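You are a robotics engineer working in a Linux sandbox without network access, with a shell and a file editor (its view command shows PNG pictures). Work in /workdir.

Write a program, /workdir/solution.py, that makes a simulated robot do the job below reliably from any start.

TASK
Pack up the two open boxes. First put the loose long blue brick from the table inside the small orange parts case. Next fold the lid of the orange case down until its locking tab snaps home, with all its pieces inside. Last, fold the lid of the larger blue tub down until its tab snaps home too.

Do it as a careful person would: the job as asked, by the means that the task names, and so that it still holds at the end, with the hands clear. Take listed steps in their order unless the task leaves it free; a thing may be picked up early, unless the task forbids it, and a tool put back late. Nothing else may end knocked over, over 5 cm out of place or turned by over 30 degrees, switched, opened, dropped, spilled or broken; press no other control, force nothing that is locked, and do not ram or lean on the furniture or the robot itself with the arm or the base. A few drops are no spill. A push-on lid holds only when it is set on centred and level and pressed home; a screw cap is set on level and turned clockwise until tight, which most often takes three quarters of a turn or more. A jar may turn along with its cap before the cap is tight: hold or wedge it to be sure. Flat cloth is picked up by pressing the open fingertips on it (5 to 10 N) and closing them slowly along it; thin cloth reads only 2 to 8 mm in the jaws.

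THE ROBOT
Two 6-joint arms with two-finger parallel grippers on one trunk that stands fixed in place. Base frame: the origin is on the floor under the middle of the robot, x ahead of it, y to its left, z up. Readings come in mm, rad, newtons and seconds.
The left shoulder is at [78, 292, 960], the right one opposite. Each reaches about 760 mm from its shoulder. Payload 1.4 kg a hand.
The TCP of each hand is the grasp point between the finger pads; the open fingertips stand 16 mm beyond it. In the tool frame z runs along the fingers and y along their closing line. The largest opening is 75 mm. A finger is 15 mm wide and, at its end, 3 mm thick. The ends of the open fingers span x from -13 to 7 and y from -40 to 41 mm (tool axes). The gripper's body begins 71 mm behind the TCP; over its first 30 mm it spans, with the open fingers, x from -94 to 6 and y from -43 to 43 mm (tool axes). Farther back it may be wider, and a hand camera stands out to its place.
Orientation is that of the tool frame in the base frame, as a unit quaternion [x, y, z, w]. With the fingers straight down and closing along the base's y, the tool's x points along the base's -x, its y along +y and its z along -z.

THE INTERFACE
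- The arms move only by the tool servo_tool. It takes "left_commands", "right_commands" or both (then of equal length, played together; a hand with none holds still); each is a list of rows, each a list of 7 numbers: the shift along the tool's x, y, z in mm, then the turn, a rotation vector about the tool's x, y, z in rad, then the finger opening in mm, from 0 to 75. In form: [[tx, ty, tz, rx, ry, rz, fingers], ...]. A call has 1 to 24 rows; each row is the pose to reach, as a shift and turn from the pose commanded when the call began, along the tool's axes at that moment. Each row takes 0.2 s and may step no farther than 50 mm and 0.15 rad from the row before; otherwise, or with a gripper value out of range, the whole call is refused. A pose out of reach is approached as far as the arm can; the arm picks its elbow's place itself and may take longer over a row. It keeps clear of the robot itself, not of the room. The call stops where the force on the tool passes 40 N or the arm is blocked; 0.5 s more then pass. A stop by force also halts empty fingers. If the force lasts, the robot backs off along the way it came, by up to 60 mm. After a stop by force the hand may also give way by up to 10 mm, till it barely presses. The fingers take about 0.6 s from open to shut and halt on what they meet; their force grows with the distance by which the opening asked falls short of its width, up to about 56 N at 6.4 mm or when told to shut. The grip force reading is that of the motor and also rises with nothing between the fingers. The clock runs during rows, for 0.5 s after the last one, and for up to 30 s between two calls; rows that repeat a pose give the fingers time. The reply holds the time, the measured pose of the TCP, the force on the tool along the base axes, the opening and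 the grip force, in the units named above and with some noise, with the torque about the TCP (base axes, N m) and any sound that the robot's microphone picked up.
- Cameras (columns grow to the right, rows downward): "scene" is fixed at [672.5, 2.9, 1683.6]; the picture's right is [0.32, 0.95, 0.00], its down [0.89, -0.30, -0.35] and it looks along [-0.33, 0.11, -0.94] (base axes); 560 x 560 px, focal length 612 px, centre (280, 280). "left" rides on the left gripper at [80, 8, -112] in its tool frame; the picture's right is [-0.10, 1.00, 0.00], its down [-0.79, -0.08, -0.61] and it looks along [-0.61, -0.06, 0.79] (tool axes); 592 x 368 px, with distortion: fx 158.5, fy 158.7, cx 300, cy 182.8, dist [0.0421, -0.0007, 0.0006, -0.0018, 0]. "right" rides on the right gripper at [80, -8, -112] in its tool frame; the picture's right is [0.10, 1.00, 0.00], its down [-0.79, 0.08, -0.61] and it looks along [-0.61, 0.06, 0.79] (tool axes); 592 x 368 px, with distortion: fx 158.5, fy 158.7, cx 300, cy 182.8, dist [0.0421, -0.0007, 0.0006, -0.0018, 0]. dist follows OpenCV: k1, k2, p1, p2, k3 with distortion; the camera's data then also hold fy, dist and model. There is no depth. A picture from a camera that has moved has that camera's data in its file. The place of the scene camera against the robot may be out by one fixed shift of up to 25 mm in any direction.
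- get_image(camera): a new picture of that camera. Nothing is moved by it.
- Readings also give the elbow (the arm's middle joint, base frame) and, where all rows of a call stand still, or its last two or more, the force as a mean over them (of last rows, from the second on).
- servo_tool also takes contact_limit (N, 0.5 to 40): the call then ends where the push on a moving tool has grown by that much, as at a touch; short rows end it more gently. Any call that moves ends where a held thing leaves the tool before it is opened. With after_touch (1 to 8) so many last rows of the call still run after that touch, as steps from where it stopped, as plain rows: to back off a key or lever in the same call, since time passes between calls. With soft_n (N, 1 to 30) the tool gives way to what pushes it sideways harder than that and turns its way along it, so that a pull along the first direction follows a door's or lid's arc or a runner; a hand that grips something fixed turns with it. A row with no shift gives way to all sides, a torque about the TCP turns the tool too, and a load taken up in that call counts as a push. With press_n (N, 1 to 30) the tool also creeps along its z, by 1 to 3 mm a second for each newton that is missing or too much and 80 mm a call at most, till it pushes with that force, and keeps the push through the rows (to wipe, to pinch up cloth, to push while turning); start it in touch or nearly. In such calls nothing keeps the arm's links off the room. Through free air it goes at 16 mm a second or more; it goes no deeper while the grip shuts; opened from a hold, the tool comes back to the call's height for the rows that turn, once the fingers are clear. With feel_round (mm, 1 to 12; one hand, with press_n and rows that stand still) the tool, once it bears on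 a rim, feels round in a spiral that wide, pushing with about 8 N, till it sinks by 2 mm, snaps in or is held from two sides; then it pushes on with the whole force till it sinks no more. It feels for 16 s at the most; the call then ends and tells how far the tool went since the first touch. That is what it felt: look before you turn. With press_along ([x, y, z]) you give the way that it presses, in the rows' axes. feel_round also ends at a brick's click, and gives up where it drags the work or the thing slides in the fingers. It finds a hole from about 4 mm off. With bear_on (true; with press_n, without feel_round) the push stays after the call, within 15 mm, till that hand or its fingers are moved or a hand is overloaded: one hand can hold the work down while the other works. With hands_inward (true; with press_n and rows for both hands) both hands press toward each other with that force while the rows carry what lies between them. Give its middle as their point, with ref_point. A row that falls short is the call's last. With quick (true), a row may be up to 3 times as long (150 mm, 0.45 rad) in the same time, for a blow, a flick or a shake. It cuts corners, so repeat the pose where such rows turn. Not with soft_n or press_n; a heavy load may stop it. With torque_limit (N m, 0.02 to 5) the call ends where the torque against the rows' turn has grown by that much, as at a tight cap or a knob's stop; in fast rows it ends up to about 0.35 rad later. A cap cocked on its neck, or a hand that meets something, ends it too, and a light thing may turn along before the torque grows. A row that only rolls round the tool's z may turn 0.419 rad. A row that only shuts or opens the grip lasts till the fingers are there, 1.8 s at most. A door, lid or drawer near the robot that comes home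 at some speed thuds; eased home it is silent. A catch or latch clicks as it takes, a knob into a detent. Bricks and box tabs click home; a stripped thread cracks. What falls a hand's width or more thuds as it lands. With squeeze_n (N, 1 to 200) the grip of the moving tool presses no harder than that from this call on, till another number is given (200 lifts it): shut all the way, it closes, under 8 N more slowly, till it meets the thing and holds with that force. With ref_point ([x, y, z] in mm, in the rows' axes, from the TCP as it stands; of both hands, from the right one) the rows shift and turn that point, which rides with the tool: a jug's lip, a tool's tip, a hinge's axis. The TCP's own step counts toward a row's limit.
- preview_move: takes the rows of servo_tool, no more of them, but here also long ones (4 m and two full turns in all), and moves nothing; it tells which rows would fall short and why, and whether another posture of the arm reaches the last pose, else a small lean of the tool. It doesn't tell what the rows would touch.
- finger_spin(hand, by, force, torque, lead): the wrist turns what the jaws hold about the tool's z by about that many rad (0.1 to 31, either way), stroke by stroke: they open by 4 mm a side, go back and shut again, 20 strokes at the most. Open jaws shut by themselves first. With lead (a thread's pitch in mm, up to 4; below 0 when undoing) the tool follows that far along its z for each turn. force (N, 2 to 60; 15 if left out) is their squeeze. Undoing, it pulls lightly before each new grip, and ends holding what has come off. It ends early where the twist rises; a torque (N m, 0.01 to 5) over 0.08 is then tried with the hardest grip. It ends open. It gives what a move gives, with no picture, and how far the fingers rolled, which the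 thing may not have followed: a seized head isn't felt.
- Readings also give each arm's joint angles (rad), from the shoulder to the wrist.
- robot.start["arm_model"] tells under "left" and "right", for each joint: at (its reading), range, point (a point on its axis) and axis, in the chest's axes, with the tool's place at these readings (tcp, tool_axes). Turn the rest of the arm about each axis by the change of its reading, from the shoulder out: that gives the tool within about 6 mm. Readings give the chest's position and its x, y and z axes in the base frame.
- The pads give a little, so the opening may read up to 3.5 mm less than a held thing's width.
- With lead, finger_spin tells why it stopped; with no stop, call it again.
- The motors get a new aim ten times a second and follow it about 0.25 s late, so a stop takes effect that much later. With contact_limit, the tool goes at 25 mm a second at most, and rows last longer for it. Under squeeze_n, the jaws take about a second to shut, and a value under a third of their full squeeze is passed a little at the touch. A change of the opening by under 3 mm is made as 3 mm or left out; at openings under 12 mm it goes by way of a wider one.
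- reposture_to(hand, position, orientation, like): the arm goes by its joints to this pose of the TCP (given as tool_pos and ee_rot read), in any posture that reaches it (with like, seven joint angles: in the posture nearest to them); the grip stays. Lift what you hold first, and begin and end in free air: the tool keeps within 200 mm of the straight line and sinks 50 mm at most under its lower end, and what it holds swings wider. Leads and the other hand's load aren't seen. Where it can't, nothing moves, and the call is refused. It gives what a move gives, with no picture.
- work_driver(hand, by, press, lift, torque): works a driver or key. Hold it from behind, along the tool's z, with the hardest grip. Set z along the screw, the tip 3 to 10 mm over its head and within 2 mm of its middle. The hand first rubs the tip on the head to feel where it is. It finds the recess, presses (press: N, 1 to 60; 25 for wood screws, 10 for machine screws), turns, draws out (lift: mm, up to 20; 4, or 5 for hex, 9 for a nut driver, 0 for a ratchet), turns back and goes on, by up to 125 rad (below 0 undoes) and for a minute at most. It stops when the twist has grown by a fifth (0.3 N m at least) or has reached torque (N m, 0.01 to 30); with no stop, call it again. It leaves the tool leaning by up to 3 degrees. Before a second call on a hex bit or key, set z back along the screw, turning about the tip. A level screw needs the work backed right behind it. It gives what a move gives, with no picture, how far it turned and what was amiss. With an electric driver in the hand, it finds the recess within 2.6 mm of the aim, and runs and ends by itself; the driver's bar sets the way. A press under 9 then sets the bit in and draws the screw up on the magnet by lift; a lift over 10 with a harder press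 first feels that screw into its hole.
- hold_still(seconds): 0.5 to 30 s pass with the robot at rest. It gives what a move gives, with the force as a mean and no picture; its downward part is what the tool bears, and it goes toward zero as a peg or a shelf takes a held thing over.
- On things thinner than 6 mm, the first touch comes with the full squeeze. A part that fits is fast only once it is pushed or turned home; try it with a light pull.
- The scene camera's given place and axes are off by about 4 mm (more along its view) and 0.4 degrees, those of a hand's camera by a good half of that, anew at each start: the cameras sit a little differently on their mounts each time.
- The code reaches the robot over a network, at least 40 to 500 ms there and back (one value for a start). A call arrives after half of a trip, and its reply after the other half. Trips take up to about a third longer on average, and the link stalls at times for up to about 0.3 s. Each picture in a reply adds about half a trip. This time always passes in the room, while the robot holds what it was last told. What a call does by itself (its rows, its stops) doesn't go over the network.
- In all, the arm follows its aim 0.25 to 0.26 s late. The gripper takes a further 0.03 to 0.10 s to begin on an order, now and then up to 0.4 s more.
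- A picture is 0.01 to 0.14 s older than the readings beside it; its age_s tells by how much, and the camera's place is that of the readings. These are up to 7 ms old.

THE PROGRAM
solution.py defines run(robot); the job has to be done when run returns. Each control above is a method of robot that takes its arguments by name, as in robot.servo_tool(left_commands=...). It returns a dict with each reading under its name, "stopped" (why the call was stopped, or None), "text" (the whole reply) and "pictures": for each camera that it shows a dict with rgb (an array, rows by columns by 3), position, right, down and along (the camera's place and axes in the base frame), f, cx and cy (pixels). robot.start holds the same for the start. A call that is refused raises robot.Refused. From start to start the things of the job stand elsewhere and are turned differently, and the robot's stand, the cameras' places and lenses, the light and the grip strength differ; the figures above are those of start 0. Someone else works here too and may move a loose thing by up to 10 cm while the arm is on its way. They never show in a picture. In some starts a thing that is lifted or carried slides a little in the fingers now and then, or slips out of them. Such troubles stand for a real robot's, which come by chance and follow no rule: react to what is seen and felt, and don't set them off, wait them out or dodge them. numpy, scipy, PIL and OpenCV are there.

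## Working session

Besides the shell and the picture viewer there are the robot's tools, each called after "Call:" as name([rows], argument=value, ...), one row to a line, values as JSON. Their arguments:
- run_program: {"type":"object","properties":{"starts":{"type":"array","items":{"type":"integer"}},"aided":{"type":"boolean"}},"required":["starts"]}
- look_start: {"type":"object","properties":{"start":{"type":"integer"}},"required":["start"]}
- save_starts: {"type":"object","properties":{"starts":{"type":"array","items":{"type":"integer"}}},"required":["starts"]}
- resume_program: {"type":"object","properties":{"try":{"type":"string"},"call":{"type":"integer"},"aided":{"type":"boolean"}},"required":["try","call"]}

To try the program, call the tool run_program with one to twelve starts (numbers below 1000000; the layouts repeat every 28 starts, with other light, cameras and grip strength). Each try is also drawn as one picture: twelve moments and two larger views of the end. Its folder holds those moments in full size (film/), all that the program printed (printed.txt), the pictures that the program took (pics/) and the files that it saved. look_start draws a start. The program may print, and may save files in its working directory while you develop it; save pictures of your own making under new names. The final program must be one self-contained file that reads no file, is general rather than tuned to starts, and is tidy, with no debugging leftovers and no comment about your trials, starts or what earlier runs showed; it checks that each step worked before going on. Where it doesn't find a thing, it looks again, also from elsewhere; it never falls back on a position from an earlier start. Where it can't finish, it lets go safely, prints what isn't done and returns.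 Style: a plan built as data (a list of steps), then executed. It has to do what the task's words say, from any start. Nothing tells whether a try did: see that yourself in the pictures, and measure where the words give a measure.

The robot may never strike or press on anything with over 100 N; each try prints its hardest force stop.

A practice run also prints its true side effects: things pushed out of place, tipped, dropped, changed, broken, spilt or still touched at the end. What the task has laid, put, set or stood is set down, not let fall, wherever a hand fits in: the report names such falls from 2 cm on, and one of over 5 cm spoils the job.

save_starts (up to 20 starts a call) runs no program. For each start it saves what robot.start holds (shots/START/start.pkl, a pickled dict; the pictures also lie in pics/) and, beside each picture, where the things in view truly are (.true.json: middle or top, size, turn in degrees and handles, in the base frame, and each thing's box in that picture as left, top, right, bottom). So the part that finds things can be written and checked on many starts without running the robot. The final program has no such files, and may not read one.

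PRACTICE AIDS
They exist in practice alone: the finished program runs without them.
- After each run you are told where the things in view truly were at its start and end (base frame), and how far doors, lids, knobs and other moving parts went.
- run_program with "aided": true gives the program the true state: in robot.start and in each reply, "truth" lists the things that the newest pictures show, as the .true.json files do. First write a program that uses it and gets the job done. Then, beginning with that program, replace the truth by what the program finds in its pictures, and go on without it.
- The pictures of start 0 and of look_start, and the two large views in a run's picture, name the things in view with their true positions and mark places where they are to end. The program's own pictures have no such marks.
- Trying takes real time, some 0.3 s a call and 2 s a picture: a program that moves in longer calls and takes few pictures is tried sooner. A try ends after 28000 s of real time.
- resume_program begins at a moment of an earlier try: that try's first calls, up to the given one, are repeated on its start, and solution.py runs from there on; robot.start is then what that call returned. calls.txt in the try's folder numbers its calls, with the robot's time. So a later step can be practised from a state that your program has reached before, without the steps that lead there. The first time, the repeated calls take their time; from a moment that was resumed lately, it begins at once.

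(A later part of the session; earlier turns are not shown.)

View /workdir/v/m0.jpg

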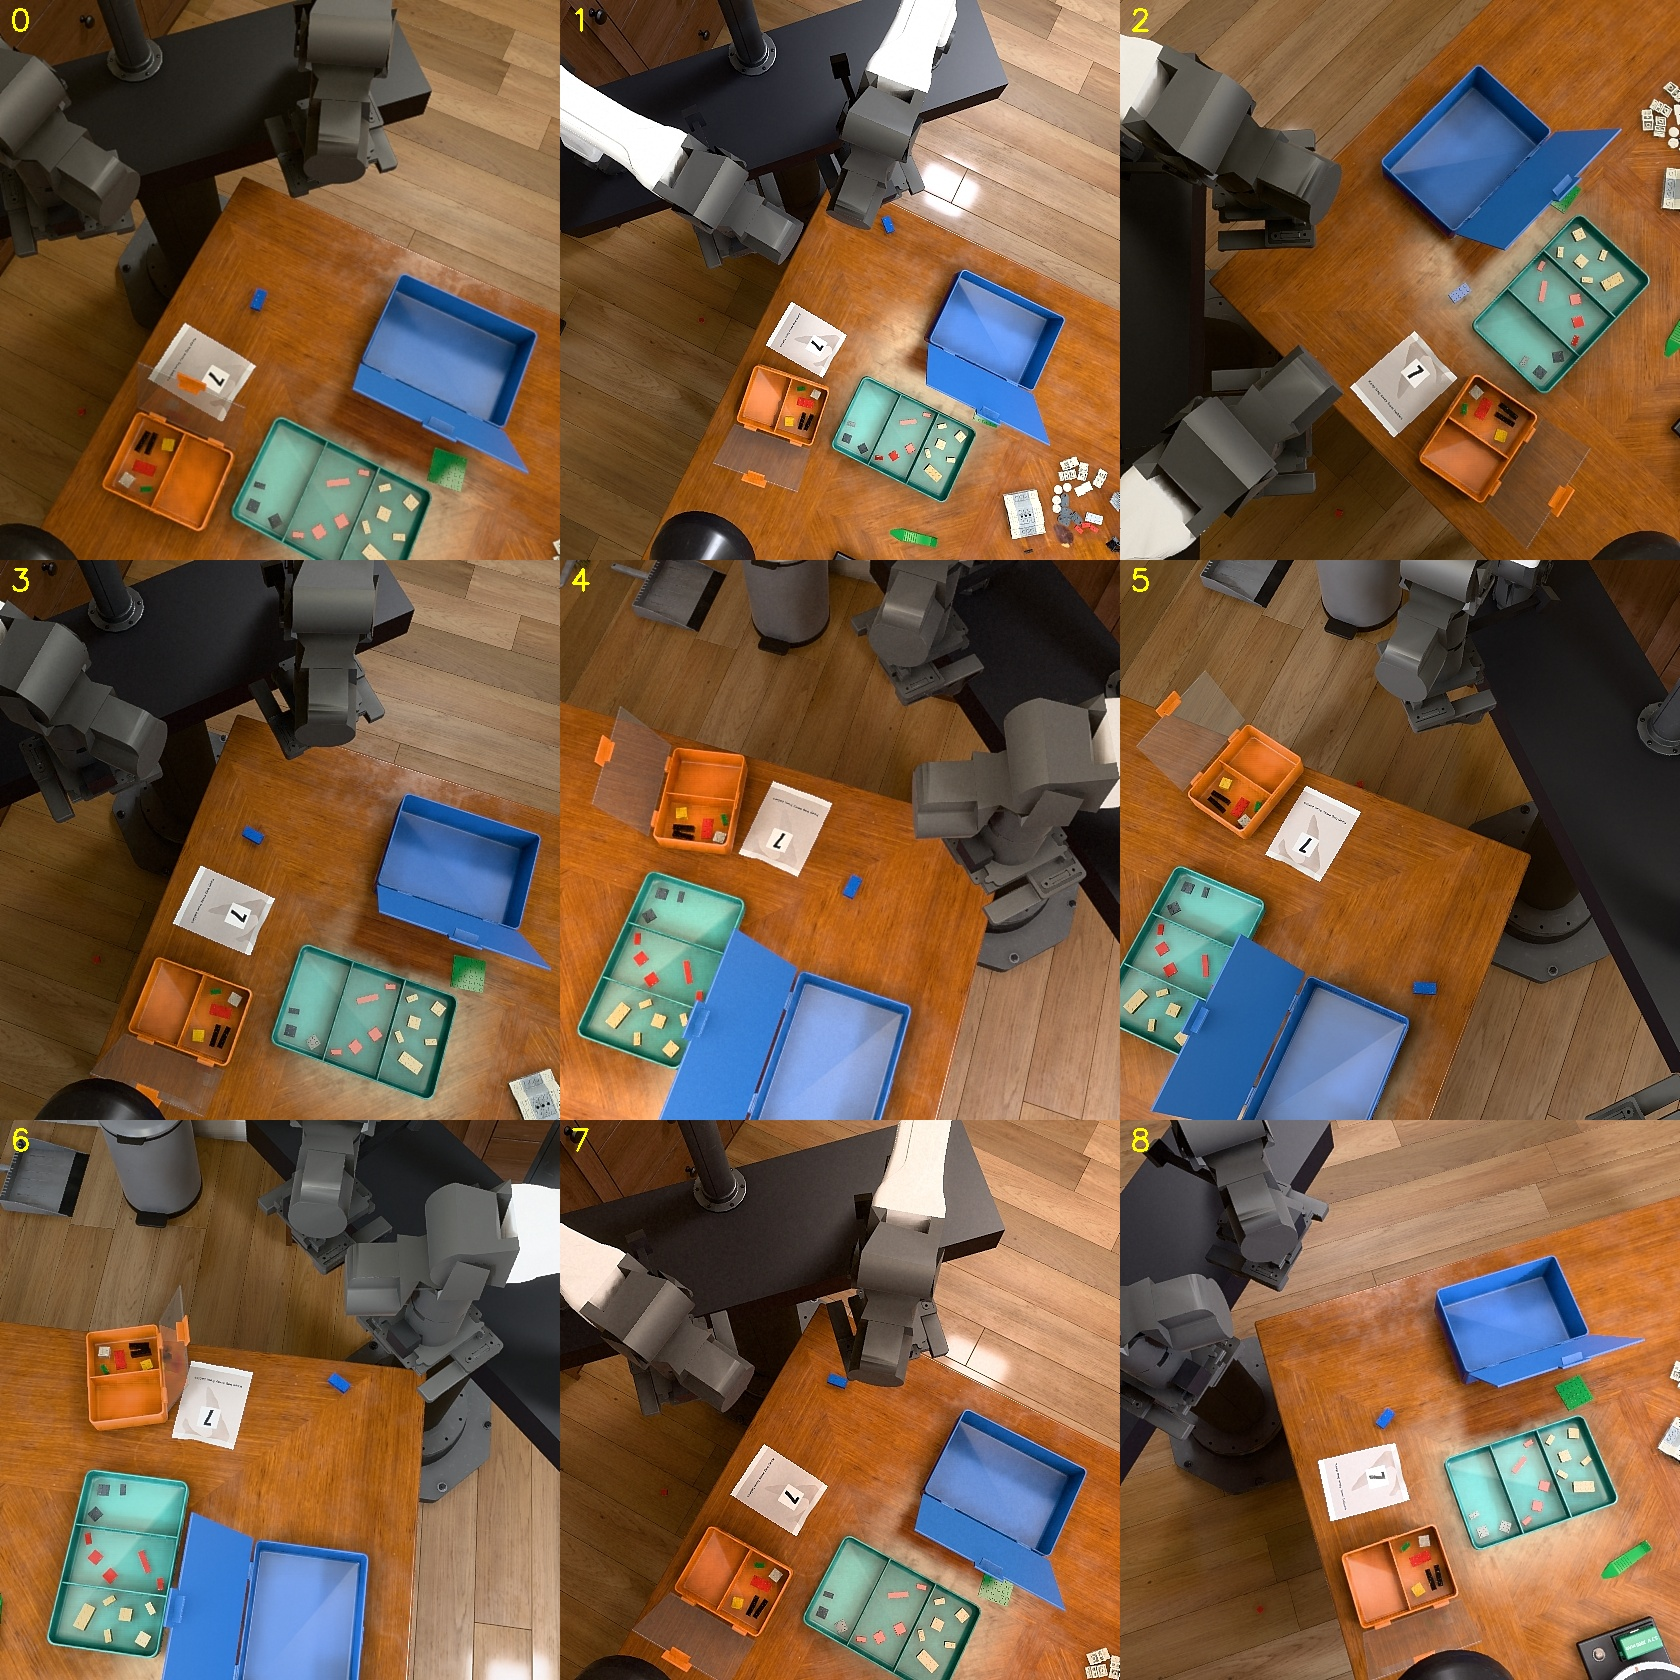

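View /workdir/v/m9.jpg

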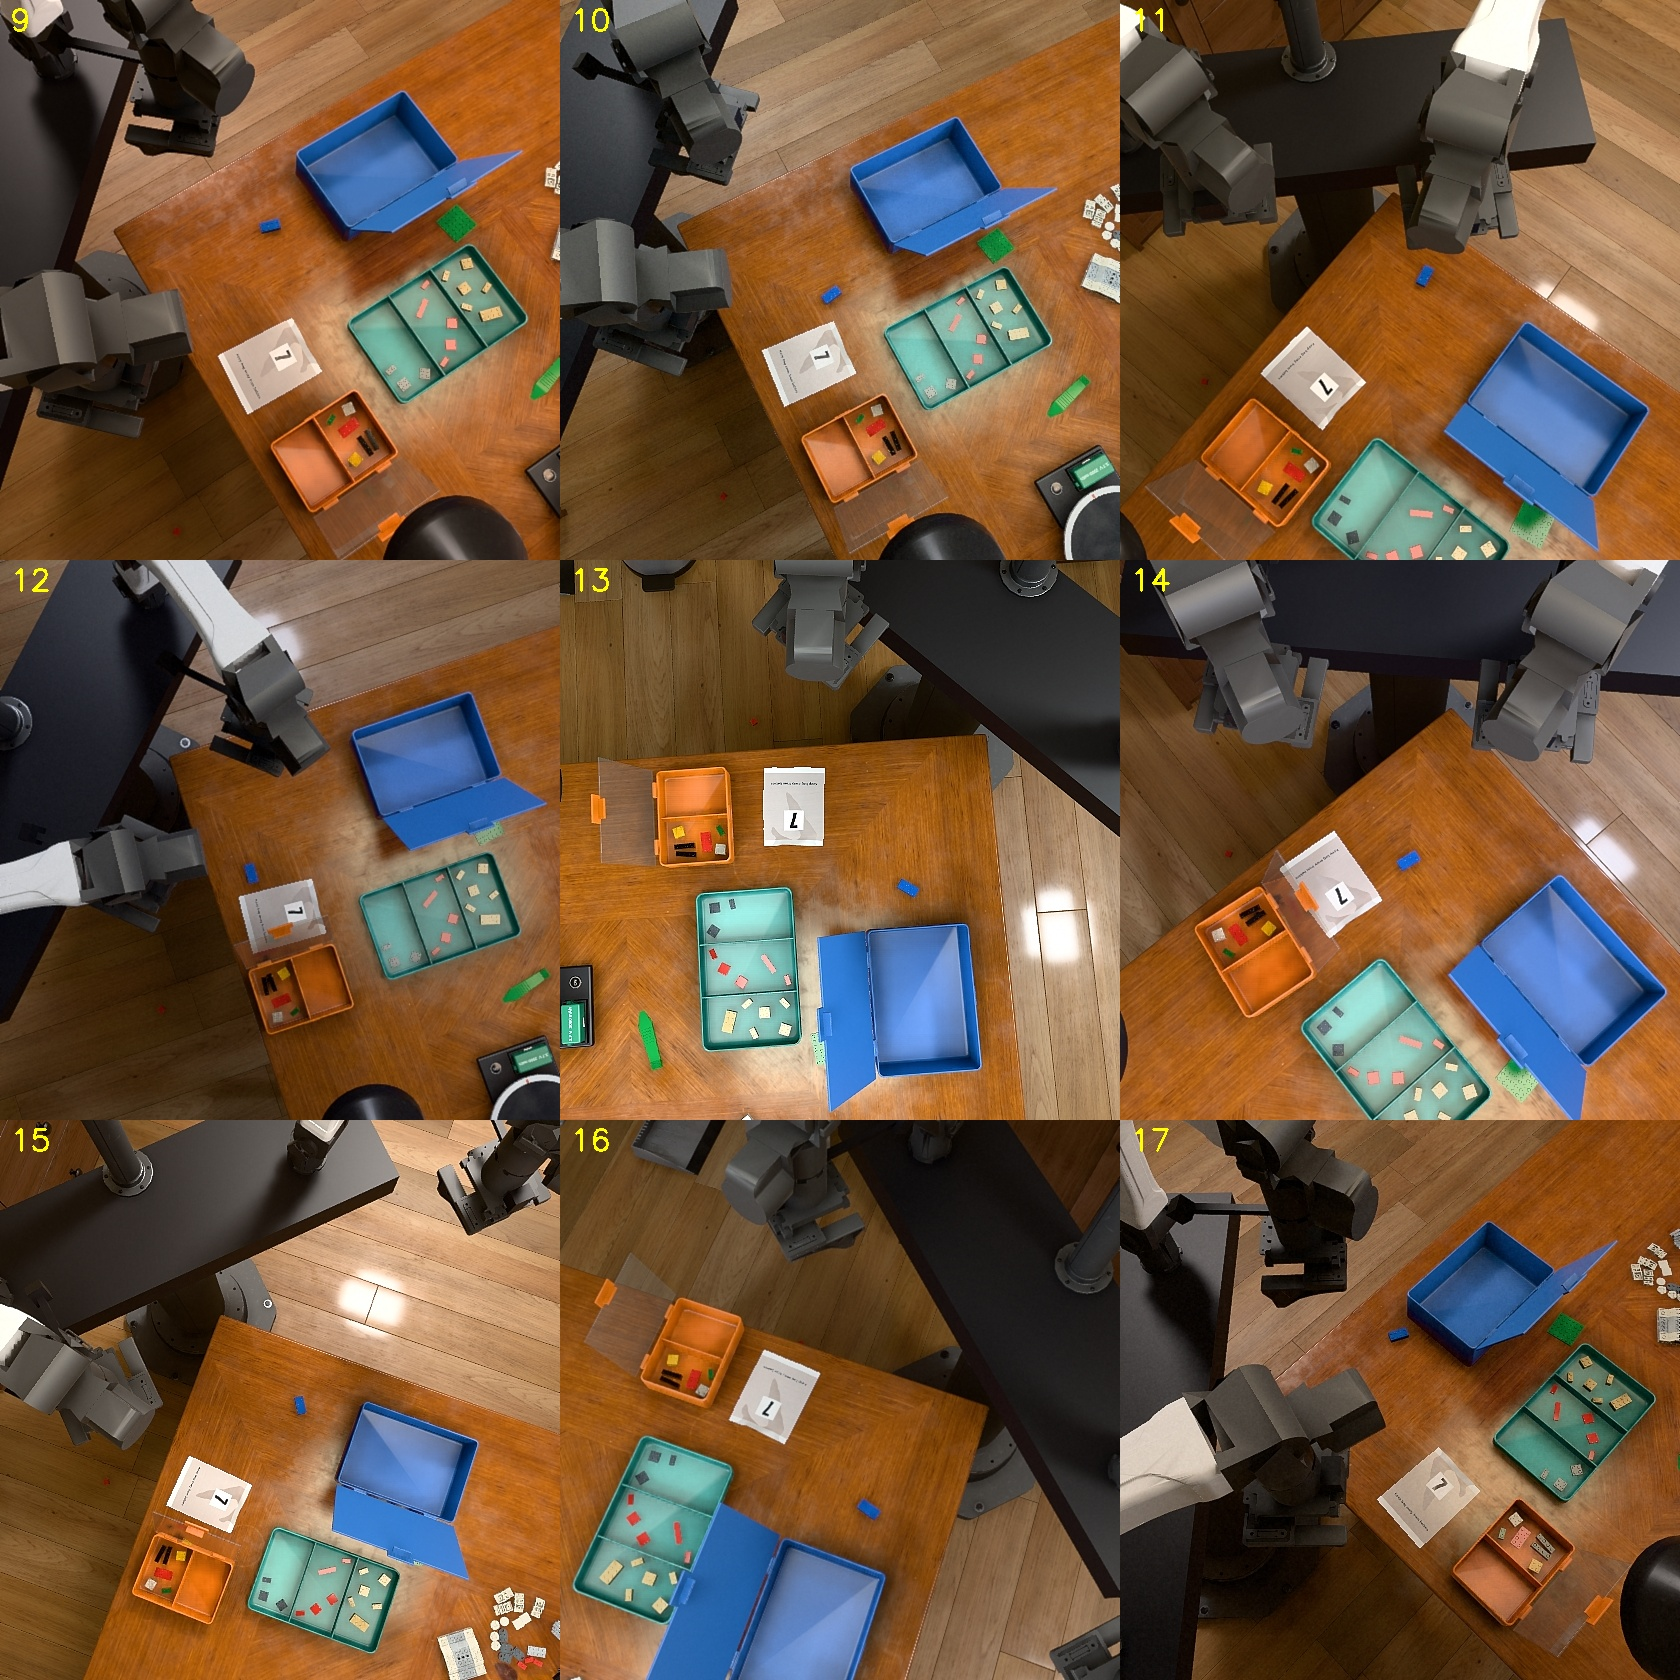

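View /workdir/v/m18.jpg

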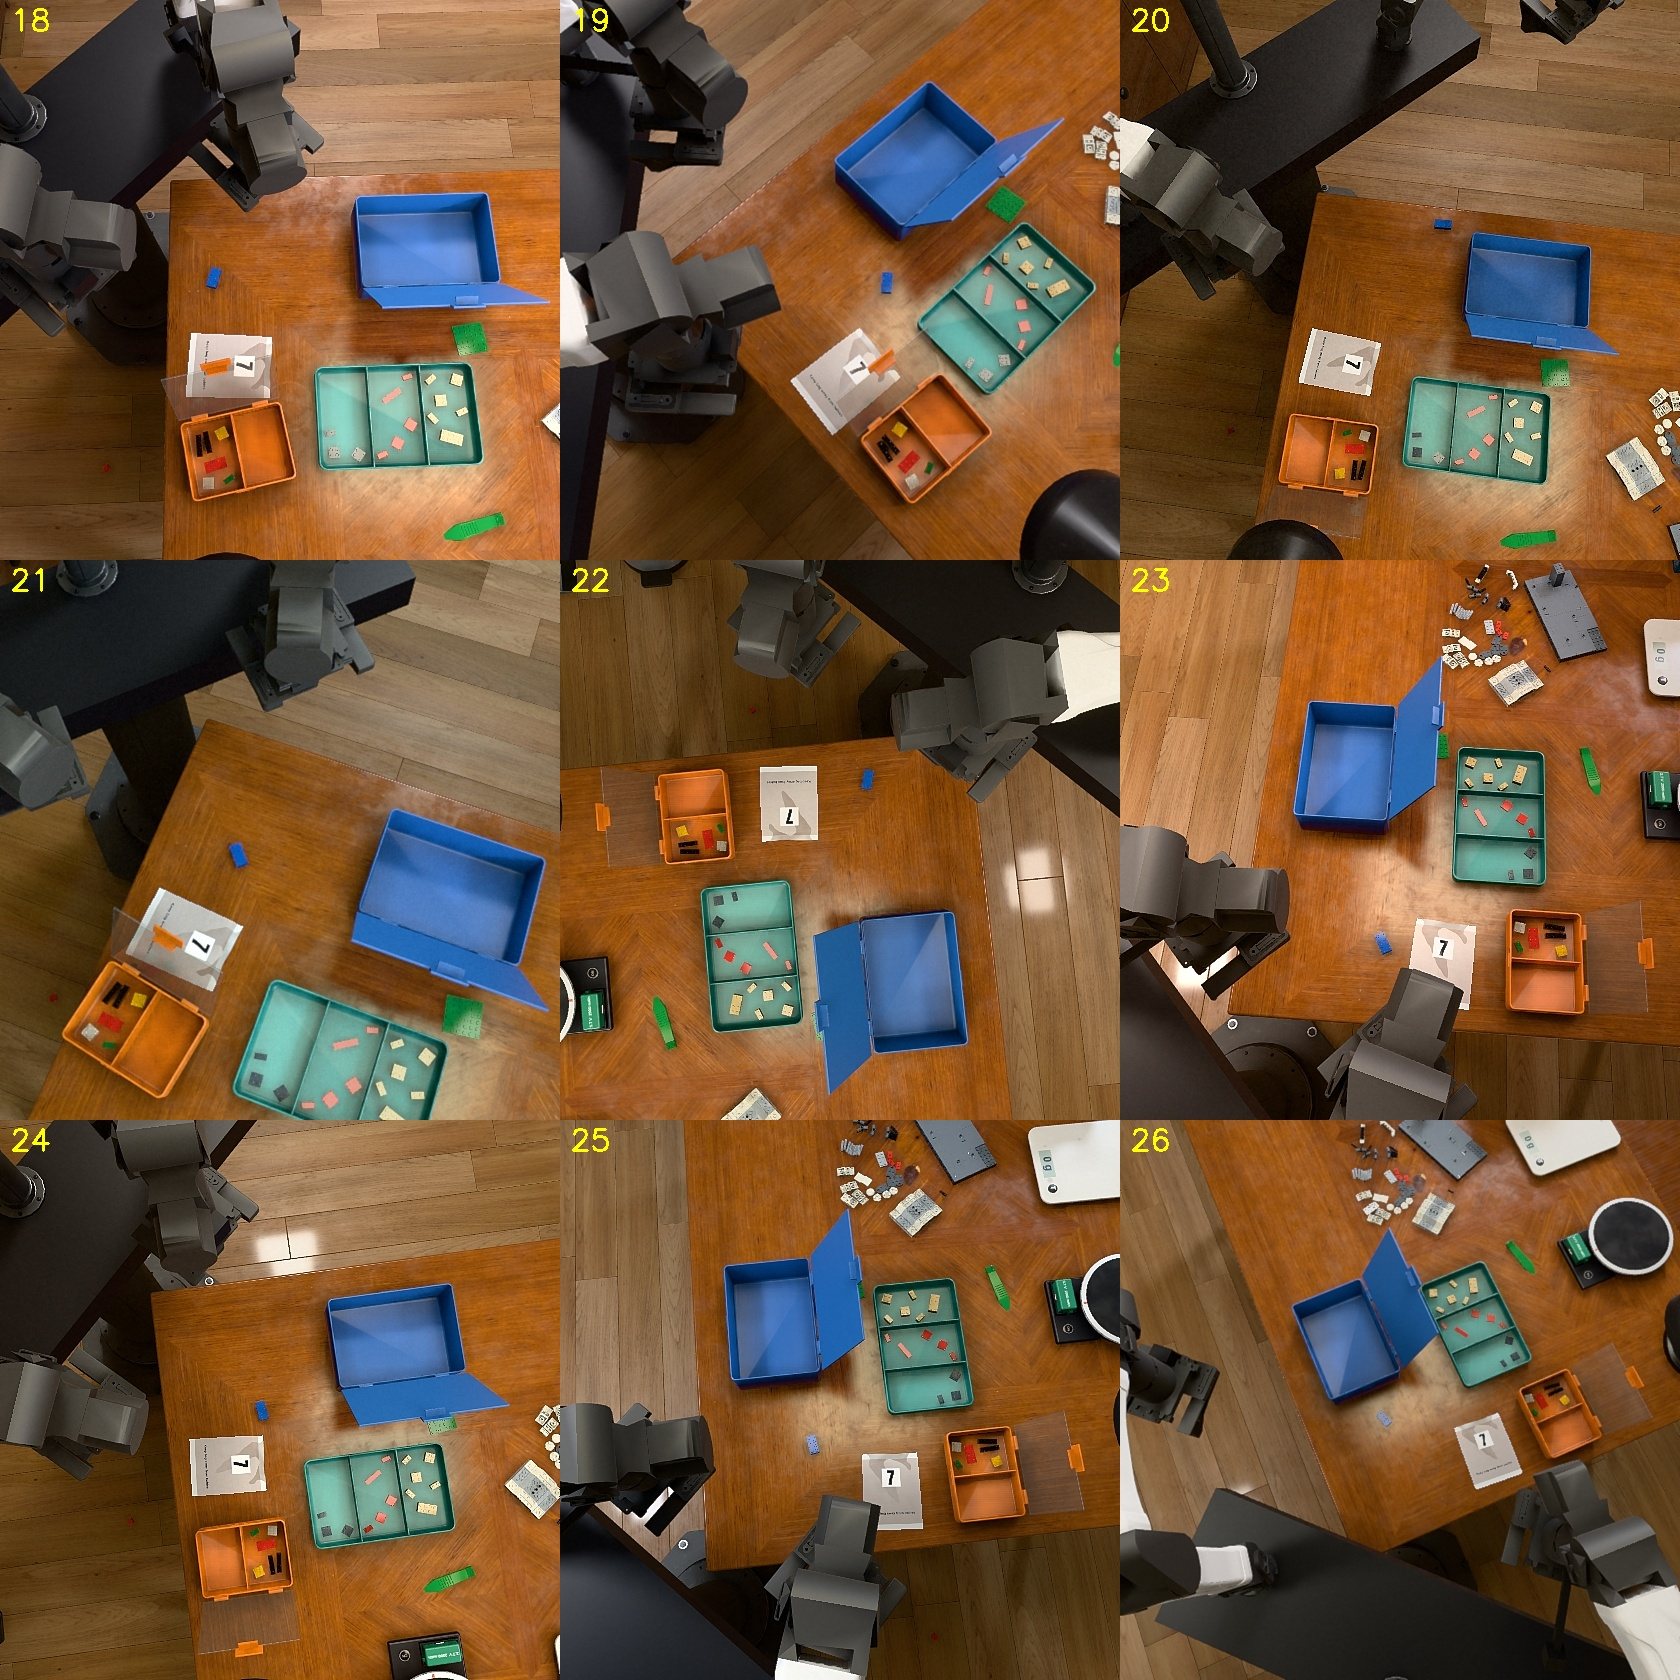

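```bash
cd /workdir; python3 -c "
import json,pickle
for s in range(28):
    T={}
    for c in ['left','right','scene']:
        for t in json.load(open(f'shots/{s}/pics/000_{c}.true.json'))['things']:
            T.setdefault((t['name'],tuple(t['centre'])),t)
    d=pickle.load(open(f'shots/{s}/start.pkl','rb'))
    print('==',s,d['pictures']['scene']['position'],d['pictures']['scene']['f'], d['left_tool_pos'],d['right_tool_pos'])
    for (n,c),t in T.items():
        if n in('parts case','spares tub','two-by-four brick'): print('  ',n,c,t['size'],t['yaw'])
        elif 'lid' in n: print('  ',n,c,t['pivot'],t['now'])
"
```

```text
== 0 [ 672.5    2.9 1683.6] 612.3 [281.6, 178.0, 1018.3] [251.9, -105.5, 1018.8]
   two-by-four brick (377.0, 69.0, 766.0) [32.0, 16.0, 11.0] 141.0
   parts case (577.0, -125.0, 782.0) [150.0, 118.0, 44.0] 48.0
   lid of the parts case (516.0, -71.0, 857.0) [536.0, -88.0, 802.0] 115.0
   lid of the spares tub (631.0, 218.0, 907.0) [607.0, 242.0, 834.0] 115.0
   spares tub (553.0, 295.0, 798.0) [210.0, 158.0, 76.0] -135.0
== 1 [ 473.8   -5.2 1774.9] 503.8 [254.2, 94.8, 1018.2] [258.6, -90.0, 1017.9]
   two-by-four brick (327.0, 146.0, 766.0) [32.0, 16.0, 11.0] 1.0
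   parts case (594.0, -161.0, 782.0) [150.0, 118.0, 44.0] -127.0
   lid of the parts case (659.0, -210.0, 857.0) [639.0, -195.0, 802.0] 115.0
   lid of the spares tub (666.0, 183.0, 907.0) [642.0, 207.0, 834.0] 115.0
   spares tub (588.0, 260.0, 798.0) [210.0, 158.0, 76.0] -135.0
== 2 [4.5390e+02 1.0000e-01 1.7233e+03] 626.3 [278.8, 179.5, 1018.4] [264.7, -70.6, 1018.1]
   two-by-four brick (543.0, 89.0, 766.0) [32.0, 16.0, 11.0] -145.0
   parts case (563.0, -124.0, 782.0) [150.0, 118.0, 44.0] -125.0
   lid of the parts case (630.0, -171.0, 857.0) [609.0, -156.0, 802.0] 115.0
   lid of the spares tub (631.0, 218.0, 907.0) [607.0, 242.0, 834.0] 115.0
   spares tub (553.0, 296.0, 798.0) [210.0, 158.0, 76.0] -135.0
== 3 [ 647.   -28.2 1706.5] 611.0 [297.7, 148.8, 1018.5] [252.5, -102.4, 1018.6]
   two-by-four brick (367.0, 45.0, 766.0) [32.0, 16.0, 11.0] -145.0
   parts case (574.0, -150.0, 782.0) [150.0, 118.0, 44.0] -135.0
   lid of the parts case (632.0, -208.0, 857.0) [614.0, -190.0, 802.0] 115.0
   lid of the spares tub (631.0, 218.0, 907.0) [607.0, 242.0, 834.0] 115.0
   spares tub (553.0, 295.0, 798.0) [210.0, 158.0, 76.0] -135.0
== 4 [ 589.7  290.8 1681.5] 648.4 [293.3, 157.4, 1018.1] [258.6, -89.4, 1017.7]
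   two-by-four brick (445.0, 49.0, 766.0) [32.0, 16.0, 11.0] -143.0
   parts case (588.0, -172.0, 782.0) [150.0, 118.0, 44.0] -124.0
   lid of the parts case (655.0, -217.0, 857.0) [634.0, -203.0, 802.0] 115.0
   lid of the spares tub (666.0, 183.0, 907.0) [642.0, 207.0, 834.0] 115.0
   spares tub (588.0, 260.0, 798.0) [210.0, 158.0, 76.0] -135.0
== 5 [ 501.   314.7 1782.7] 692.8 [260.9, 462.2, 1014.6] [256.7, -93.2, 1017.7]
   two-by-four brick (423.0, 204.0, 766.0) [32.0, 16.0, 11.0] 155.0
   parts case (559.0, -195.0, 782.0) [150.0, 118.0, 44.0] -147.0
   lid of the parts case (604.0, -263.0, 857.0) [590.0, -242.0, 802.0] 115.0
   lid of the spares tub (666.0, 183.0, 907.0) [642.0, 206.0, 834.0] 115.0
== 6 [ 625.8  260.7 1727.2] 662.1 [254.7, 100.8, 1018.4] [258.8, -82.8, 1018.0]
   two-by-four brick (316.0, 12.0, 766.0) [32.0, 16.0, 11.0] 103.0
   parts case (570.0, -189.0, 782.0) [150.0, 118.0, 44.0] 60.0
   lid of the parts case (500.0, -148.0, 857.0) [522.0, -161.0, 802.0] 115.0
   lid of the spares tub (666.0, 183.0, 907.0) [642.0, 207.0, 834.0] 115.0
   spares tub (588.0, 260.0, 798.0) [210.0, 158.0, 76.0] -135.0
== 7 [ 576.9   31.  1775.4] 603.3 [298.0, 153.2, 1018.1] [262.8, -76.9, 1018.2]
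   two-by-four brick (307.0, 99.0, 766.0) [32.0, 16.0, 11.0] 53.0
   parts case (574.0, -150.0, 782.0) [150.0, 118.0, 44.0] -135.0
   lid of the parts case (632.0, -208.0, 857.0) [614.0, -189.0, 802.0] 115.0
   lid of the spares tub (631.0, 218.0, 907.0) [607.0, 242.0, 834.0] 115.0
   spares tub (553.0, 296.0, 798.0) [210.0, 158.0, 76.0] -135.0
== 8 [ 602.4 -164.9 1702.1] 569.1 [251.1, 107.7, 1016.9] [252.4, -102.1, 1017.2]
   two-by-four brick (477.0, 25.0, 766.0) [32.0, 16.0, 11.0] 81.0
   parts case (610.0, -185.0, 782.0) [150.0, 118.0, 44.0] -135.0
   lid of the parts case (667.0, -243.0, 857.0) [649.0, -225.0, 802.0] 115.0
   lid of the spares tub (666.0, 183.0, 907.0) [642.0, 206.0, 834.0] 115.0
   spares tub (588.0, 260.0, 798.0) [210.0, 158.0, 76.0] -135.0
== 9 [ 526.8 -205.7 1699.3] 603.0 [297.3, 151.0, 1018.0] [296.1, -153.1, 1018.4]
   two-by-four brick (443.0, 137.0, 766.0) [32.0, 16.0, 11.0] -152.0
   parts case (610.0, -185.0, 782.0) [150.0, 118.0, 44.0] -135.0
   lid of the parts case (667.0, -243.0, 857.0) [649.0, -225.0, 802.0] 115.0
   lid of the spares tub (666.0, 183.0, 907.0) [642.0, 207.0, 834.0] 115.0
   spares tub (588.0, 260.0, 798.0) [210.0, 158.0, 76.0] -135.0
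== 10 [ 568.  -209.4 1721.7] 562.4 [266.5, 61.3, 1018.0] [290.8, -161.7, 1018.1]
   two-by-four brick (492.0, -32.0, 766.0) [32.0, 16.0, 11.0] -125.0
   parts case (610.0, -256.0, 782.0) [150.0, 118.0, 44.0] -135.0
   lid of the parts case (667.0, -314.0, 857.0) [649.0, -295.0, 802.0] 115.0
   lid of the spares tub (666.0, 112.0, 907.0) [642.0, 136.0, 834.0] 115.0
   spares tub (588.0, 189.0, 798.0) [210.0, 158.0, 76.0] -135.0
== 11 [ 649.5   61.2 1736.5] 634.5 [291.5, 161.7, 1018.3] [252.3, -105.5, 1017.1]
   two-by-four brick (317.0, 144.0, 766.0) [32.0, 16.0, 11.0] -35.0
   parts case (574.0, -121.0, 782.0) [150.0, 118.0, 44.0] -136.0
   lid of the parts case (631.0, -179.0, 857.0) [613.0, -161.0, 802.0] 115.0
   lid of the spares tub (631.0, 218.0, 907.0) [607.0, 242.0, 834.0] 115.0
   spares tub (553.0, 296.0, 798.0) [210.0, 158.0, 76.0] -135.0
== 12 [ 477.2  -63.6 2074.1] 762.7 [304.3, 133.6, 1018.7] [250.7, -106.5, 1018.3]
   two-by-four brick (412.0, -40.0, 766.0) [32.0, 16.0, 11.0] 133.0
   parts case (570.0, -174.0, 782.0) [150.0, 118.0, 44.0] 44.0
   lid of the parts case (513.0, -115.0, 857.0) [531.0, -134.0, 802.0] 115.0
   lid of the spares tub (666.0, 183.0, 907.0) [642.0, 206.0, 834.0] 115.0
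   spares tub (588.0, 260.0, 798.0) [210.0, 158.0, 76.0] -135.0
== 13 [ 531.6  118.3 1786. ] 627.4 [251.7, 477.1, 1016.9] [251.6, -104.5, 1018.9]
   two-by-four brick (436.0, 179.0, 766.0) [32.0, 16.0, 11.0] 100.0
   parts case (574.0, -150.0, 782.0) [150.0, 118.0, 44.0] -135.0
   lid of the parts case (632.0, -208.0, 857.0) [614.0, -190.0, 802.0] 115.0
   lid of the spares tub (631.0, 218.0, 907.0) [607.0, 242.0, 834.0] 115.0
   spares tub (553.0, 295.0, 798.0) [210.0, 158.0, 76.0] -135.0
== 14 [ 629.8   39.5 1722.1] 644.0 [295.6, 153.2, 1018.1] [302.9, -136.9, 1017.7]
   two-by-four brick (448.0, 30.0, 766.0) [32.0, 16.0, 11.0] -54.0
   parts case (598.0, -172.0, 782.0) [150.0, 118.0, 44.0] 39.0
   lid of the parts case (548.0, -108.0, 857.0) [564.0, -128.0, 802.0] 115.0
   lid of the spares tub (666.0, 183.0, 907.0) [642.0, 207.0, 834.0] 115.0
   spares tub (588.0, 260.0, 798.0) [210.0, 158.0, 76.0] -135.0
== 15 [ 525.9   17.1 1826.6] 567.2 [265.0, 457.7, 1015.6] [302.5, -143.1, 1017.9]
   two-by-four brick (450.0, 105.0, 766.0) [32.0, 16.0, 11.0] -13.0
   parts case (637.0, -213.0, 782.0) [150.0, 118.0, 44.0] 44.0
   lid of the parts case (581.0, -154.0, 857.0) [598.0, -172.0, 802.0] 115.0
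   lid of the spares tub (701.0, 147.0, 907.0) [677.0, 171.0, 834.0] 115.0
== 16 [ 512.1  303.2 1761.2] 659.7 [251.0, 472.0, 1016.6] [301.8, -144.1, 1017.7]
   two-by-four brick (401.0, 179.0, 766.0) [32.0, 16.0, 11.0] 119.0
   parts case (545.0, -161.0, 782.0) [150.0, 118.0, 44.0] -135.0
   lid of the parts case (602.0, -219.0, 857.0) [584.0, -201.0, 802.0] 115.0
   lid of the spares tub (631.0, 218.0, 907.0) [607.0, 242.0, 834.0] 115.0
   spares tub (553.0, 296.0, 798.0) [210.0, 158.0, 76.0] -135.0
== 17 [ 442.7 -284.9 1684. ] 594.8 [295.1, 155.9, 1017.7] [301.7, -143.2, 1017.9]
   two-by-four brick (448.0, 200.0, 766.0) [32.0, 16.0, 11.0] 18.0
   parts case (610.0, -185.0, 782.0) [150.0, 118.0, 44.0] -135.0
   lid of the parts case (667.0, -243.0, 857.0) [649.0, -225.0, 802.0] 115.0
   lid of the spares tub (666.0, 183.0, 907.0) [642.0, 207.0, 834.0] 115.0
   spares tub (588.0, 260.0, 798.0) [210.0, 158.0, 76.0] -135.0
== 18 [ 614.3 -103.9 1708. ] 596.1 [305.4, 133.3, 1018.7] [252.9, -101.8, 1018.4]
   two-by-four brick (338.0, 38.0, 766.0) [32.0, 16.0, 11.0] 118.0
   parts case (554.0, -126.0, 782.0) [150.0, 118.0, 44.0] 56.0
   lid of the parts case (487.0, -80.0, 857.0) [508.0, -95.0, 802.0] 115.0
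   lid of the spares tub (631.0, 218.0, 907.0) [607.0, 242.0, 834.0] 115.0
   spares tub (553.0, 295.0, 798.0) [210.0, 158.0, 76.0] -135.0
== 19 [ 492.1 -287.3 1693.3] 618.0 [255.8, 92.0, 1018.2] [288.1, -168.2, 1018.3]
   two-by-four brick (549.0, -2.0, 766.0) [32.0, 16.0, 11.0] 87.0
   parts case (603.0, -229.0, 782.0) [150.0, 118.0, 44.0] 41.0
   lid of the parts case (550.0, -168.0, 857.0) [567.0, -187.0, 802.0] 115.0
   lid of the spares tub (666.0, 112.0, 907.0) [642.0, 136.0, 834.0] 115.0
   spares tub (588.0, 189.0, 798.0) [210.0, 158.0, 76.0] -135.0
== 20 [ 674.  -166.8 1782. ] 560.0 [276.5, 441.5, 1016.6] [282.5, -177.1, 1018.2]
   two-by-four brick (398.0, 158.0, 766.0) [32.0, 16.0, 11.0] -132.0
   parts case (610.0, -256.0, 782.0) [150.0, 118.0, 44.0] -135.0
   lid of the parts case (667.0, -314.0, 857.0) [649.0, -295.0, 802.0] 115.0
   lid of the spares tub (666.0, 112.0, 907.0) [642.0, 136.0, 834.0] 115.0
== 21 [ 697.6  -36.6 1704.9] 688.2 [294.1, 157.8, 1017.9] [299.8, -153.2, 1021.2]
   two-by-four brick (414.0, 33.0, 766.0) [32.0, 16.0, 11.0] -4.0
   parts case (575.0, -177.0, 782.0) [150.0, 118.0, 44.0] 35.0
   lid of the parts case (529.0, -110.0, 857.0) [543.0, -131.0, 802.0] 115.0
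   lid of the spares tub (666.0, 183.0, 907.0) [642.0, 207.0, 834.0] 115.0
   spares tub (588.0, 260.0, 798.0) [210.0, 158.0, 76.0] -135.0
== 22 [ 522.8   57.7 1746.1] 566.6 [261.8, 74.9, 1018.7] [287.0, -167.6, 1018.0]
   two-by-four brick (374.0, -2.0, 766.0) [32.0, 16.0, 11.0] -151.0
   parts case (610.0, -185.0, 782.0) [150.0, 118.0, 44.0] -135.0
   lid of the parts case (667.0, -243.0, 857.0) [649.0, -225.0, 802.0] 115.0
   lid of the spares tub (666.0, 183.0, 907.0) [642.0, 207.0, 834.0] 115.0
   spares tub (588.0, 260.0, 798.0) [210.0, 158.0, 76.0] -135.0
== 23 [ 362.8 -137.7 1703.9] 586.4 [257.5, 93.5, 1017.6] [293.8, -157.2, 1017.9]
   two-by-four brick (442.0, 2.0, 766.0) [32.0, 16.0, 11.0] -106.0
   parts case (610.0, -185.0, 782.0) [150.0, 118.0, 44.0] -135.0
   lid of the parts case (667.0, -243.0, 857.0) [649.0, -225.0, 802.0] 115.0
   lid of the spares tub (666.0, 183.0, 907.0) [642.0, 207.0, 834.0] 115.0
   spares tub (588.0, 260.0, 798.0) [210.0, 158.0, 76.0] -135.0
== 24 [ 544.8  -74.2 1736.5] 550.2 [258.8, 90.1, 1017.8] [283.1, -180.0, 1018.2]
   two-by-four brick (482.0, -40.0, 766.0) [32.0, 16.0, 11.0] 143.0
   parts case (610.0, -256.0, 782.0) [150.0, 118.0, 44.0] -135.0
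   lid of the parts case (667.0, -314.0, 857.0) [649.0, -295.0, 802.0] 115.0
   lid of the spares tub (666.0, 112.0, 907.0) [642.0, 136.0, 834.0] 115.0
   spares tub (588.0, 189.0, 798.0) [210.0, 158.0, 76.0] -135.0
== 25 [ 384.5 -124.9 1730.2] 551.6 [256.5, 96.1, 1017.7] [292.0, -159.1, 1018.3]
   two-by-four brick (468.0, 4.0, 766.0) [32.0, 16.0, 11.0] 53.0
   parts case (610.0, -256.0, 782.0) [150.0, 118.0, 44.0] -135.0
   lid of the parts case (667.0, -314.0, 857.0) [649.0, -295.0, 802.0] 115.0
   lid of the spares tub (666.0, 112.0, 907.0) [642.0, 136.0, 834.0] 115.0
   spares tub (588.0, 189.0, 798.0) [210.0, 158.0, 76.0] -135.0
== 26 [ 282.5  109.9 1771.9] 492.6 [239.3, 488.8, 1017.8] [255.6, -99.1, 1017.6]
   two-by-four brick (403.0, 208.0, 766.0) [32.0, 16.0, 11.0] -116.0
   parts case (539.0, -115.0, 782.0) [150.0, 118.0, 44.0] -135.0
   lid of the parts case (597.0, -172.0, 857.0) [578.0, -154.0, 802.0] 115.0
   lid of the spares tub (595.0, 253.0, 907.0) [571.0, 277.0, 834.0] 115.0
   spares tub (518.0, 331.0, 798.0) [210.0, 158.0, 76.0] -135.0
== 27 [ 583.1  -23.5 1807.8] 555.7 [267.6, 454.9, 1015.8] [295.0, -153.6, 1018.1]
   two-by-four brick (426.0, 110.0, 766.0) [32.0, 16.0, 11.0] 23.0
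   parts case (633.0, -201.0, 782.0) [150.0, 118.0, 44.0] -132.0
   lid of the parts case (694.0, -256.0, 857.0) [675.0, -239.0, 802.0] 115.0
   lid of the spares tub (701.0, 147.0, 907.0) [677.0, 171.0, 834.0] 115.0
```

```bash
cd /workdir; python3 -c "
import cv2, numpy as np, json
def crop(s,names,k):
    im=cv2.imread(f'shots/{s}/pics/000_scene.png')
    T=[t for t in json.load(open(f'shots/{s}/pics/000_scene.true.json'))['things'] if t['name'] in names]
    b=np.array([t['box'] for t in T]); cx=(b[:,0].min()+b[:,2].max())/2; cy=(b[:,1].min()+b[:,3].max())/2
    M=np.array([[k,0,400-k*cx],[0,k,400-k*cy]])
    return cv2.warpAffine(im,M,(800,800),flags=cv2.INTER_CUBIC)
a=[crop(s,['parts case','lid of the parts case'],4.5) for s in (4,19)]
b=[crop(s,['spares tub','lid of the spares tub'],3.3) for s in (19,13)]
cv2.imwrite('v/z.jpg',np.vstack([np.hstack(a),np.hstack(b)]))
"
```

```text
(no output)
```

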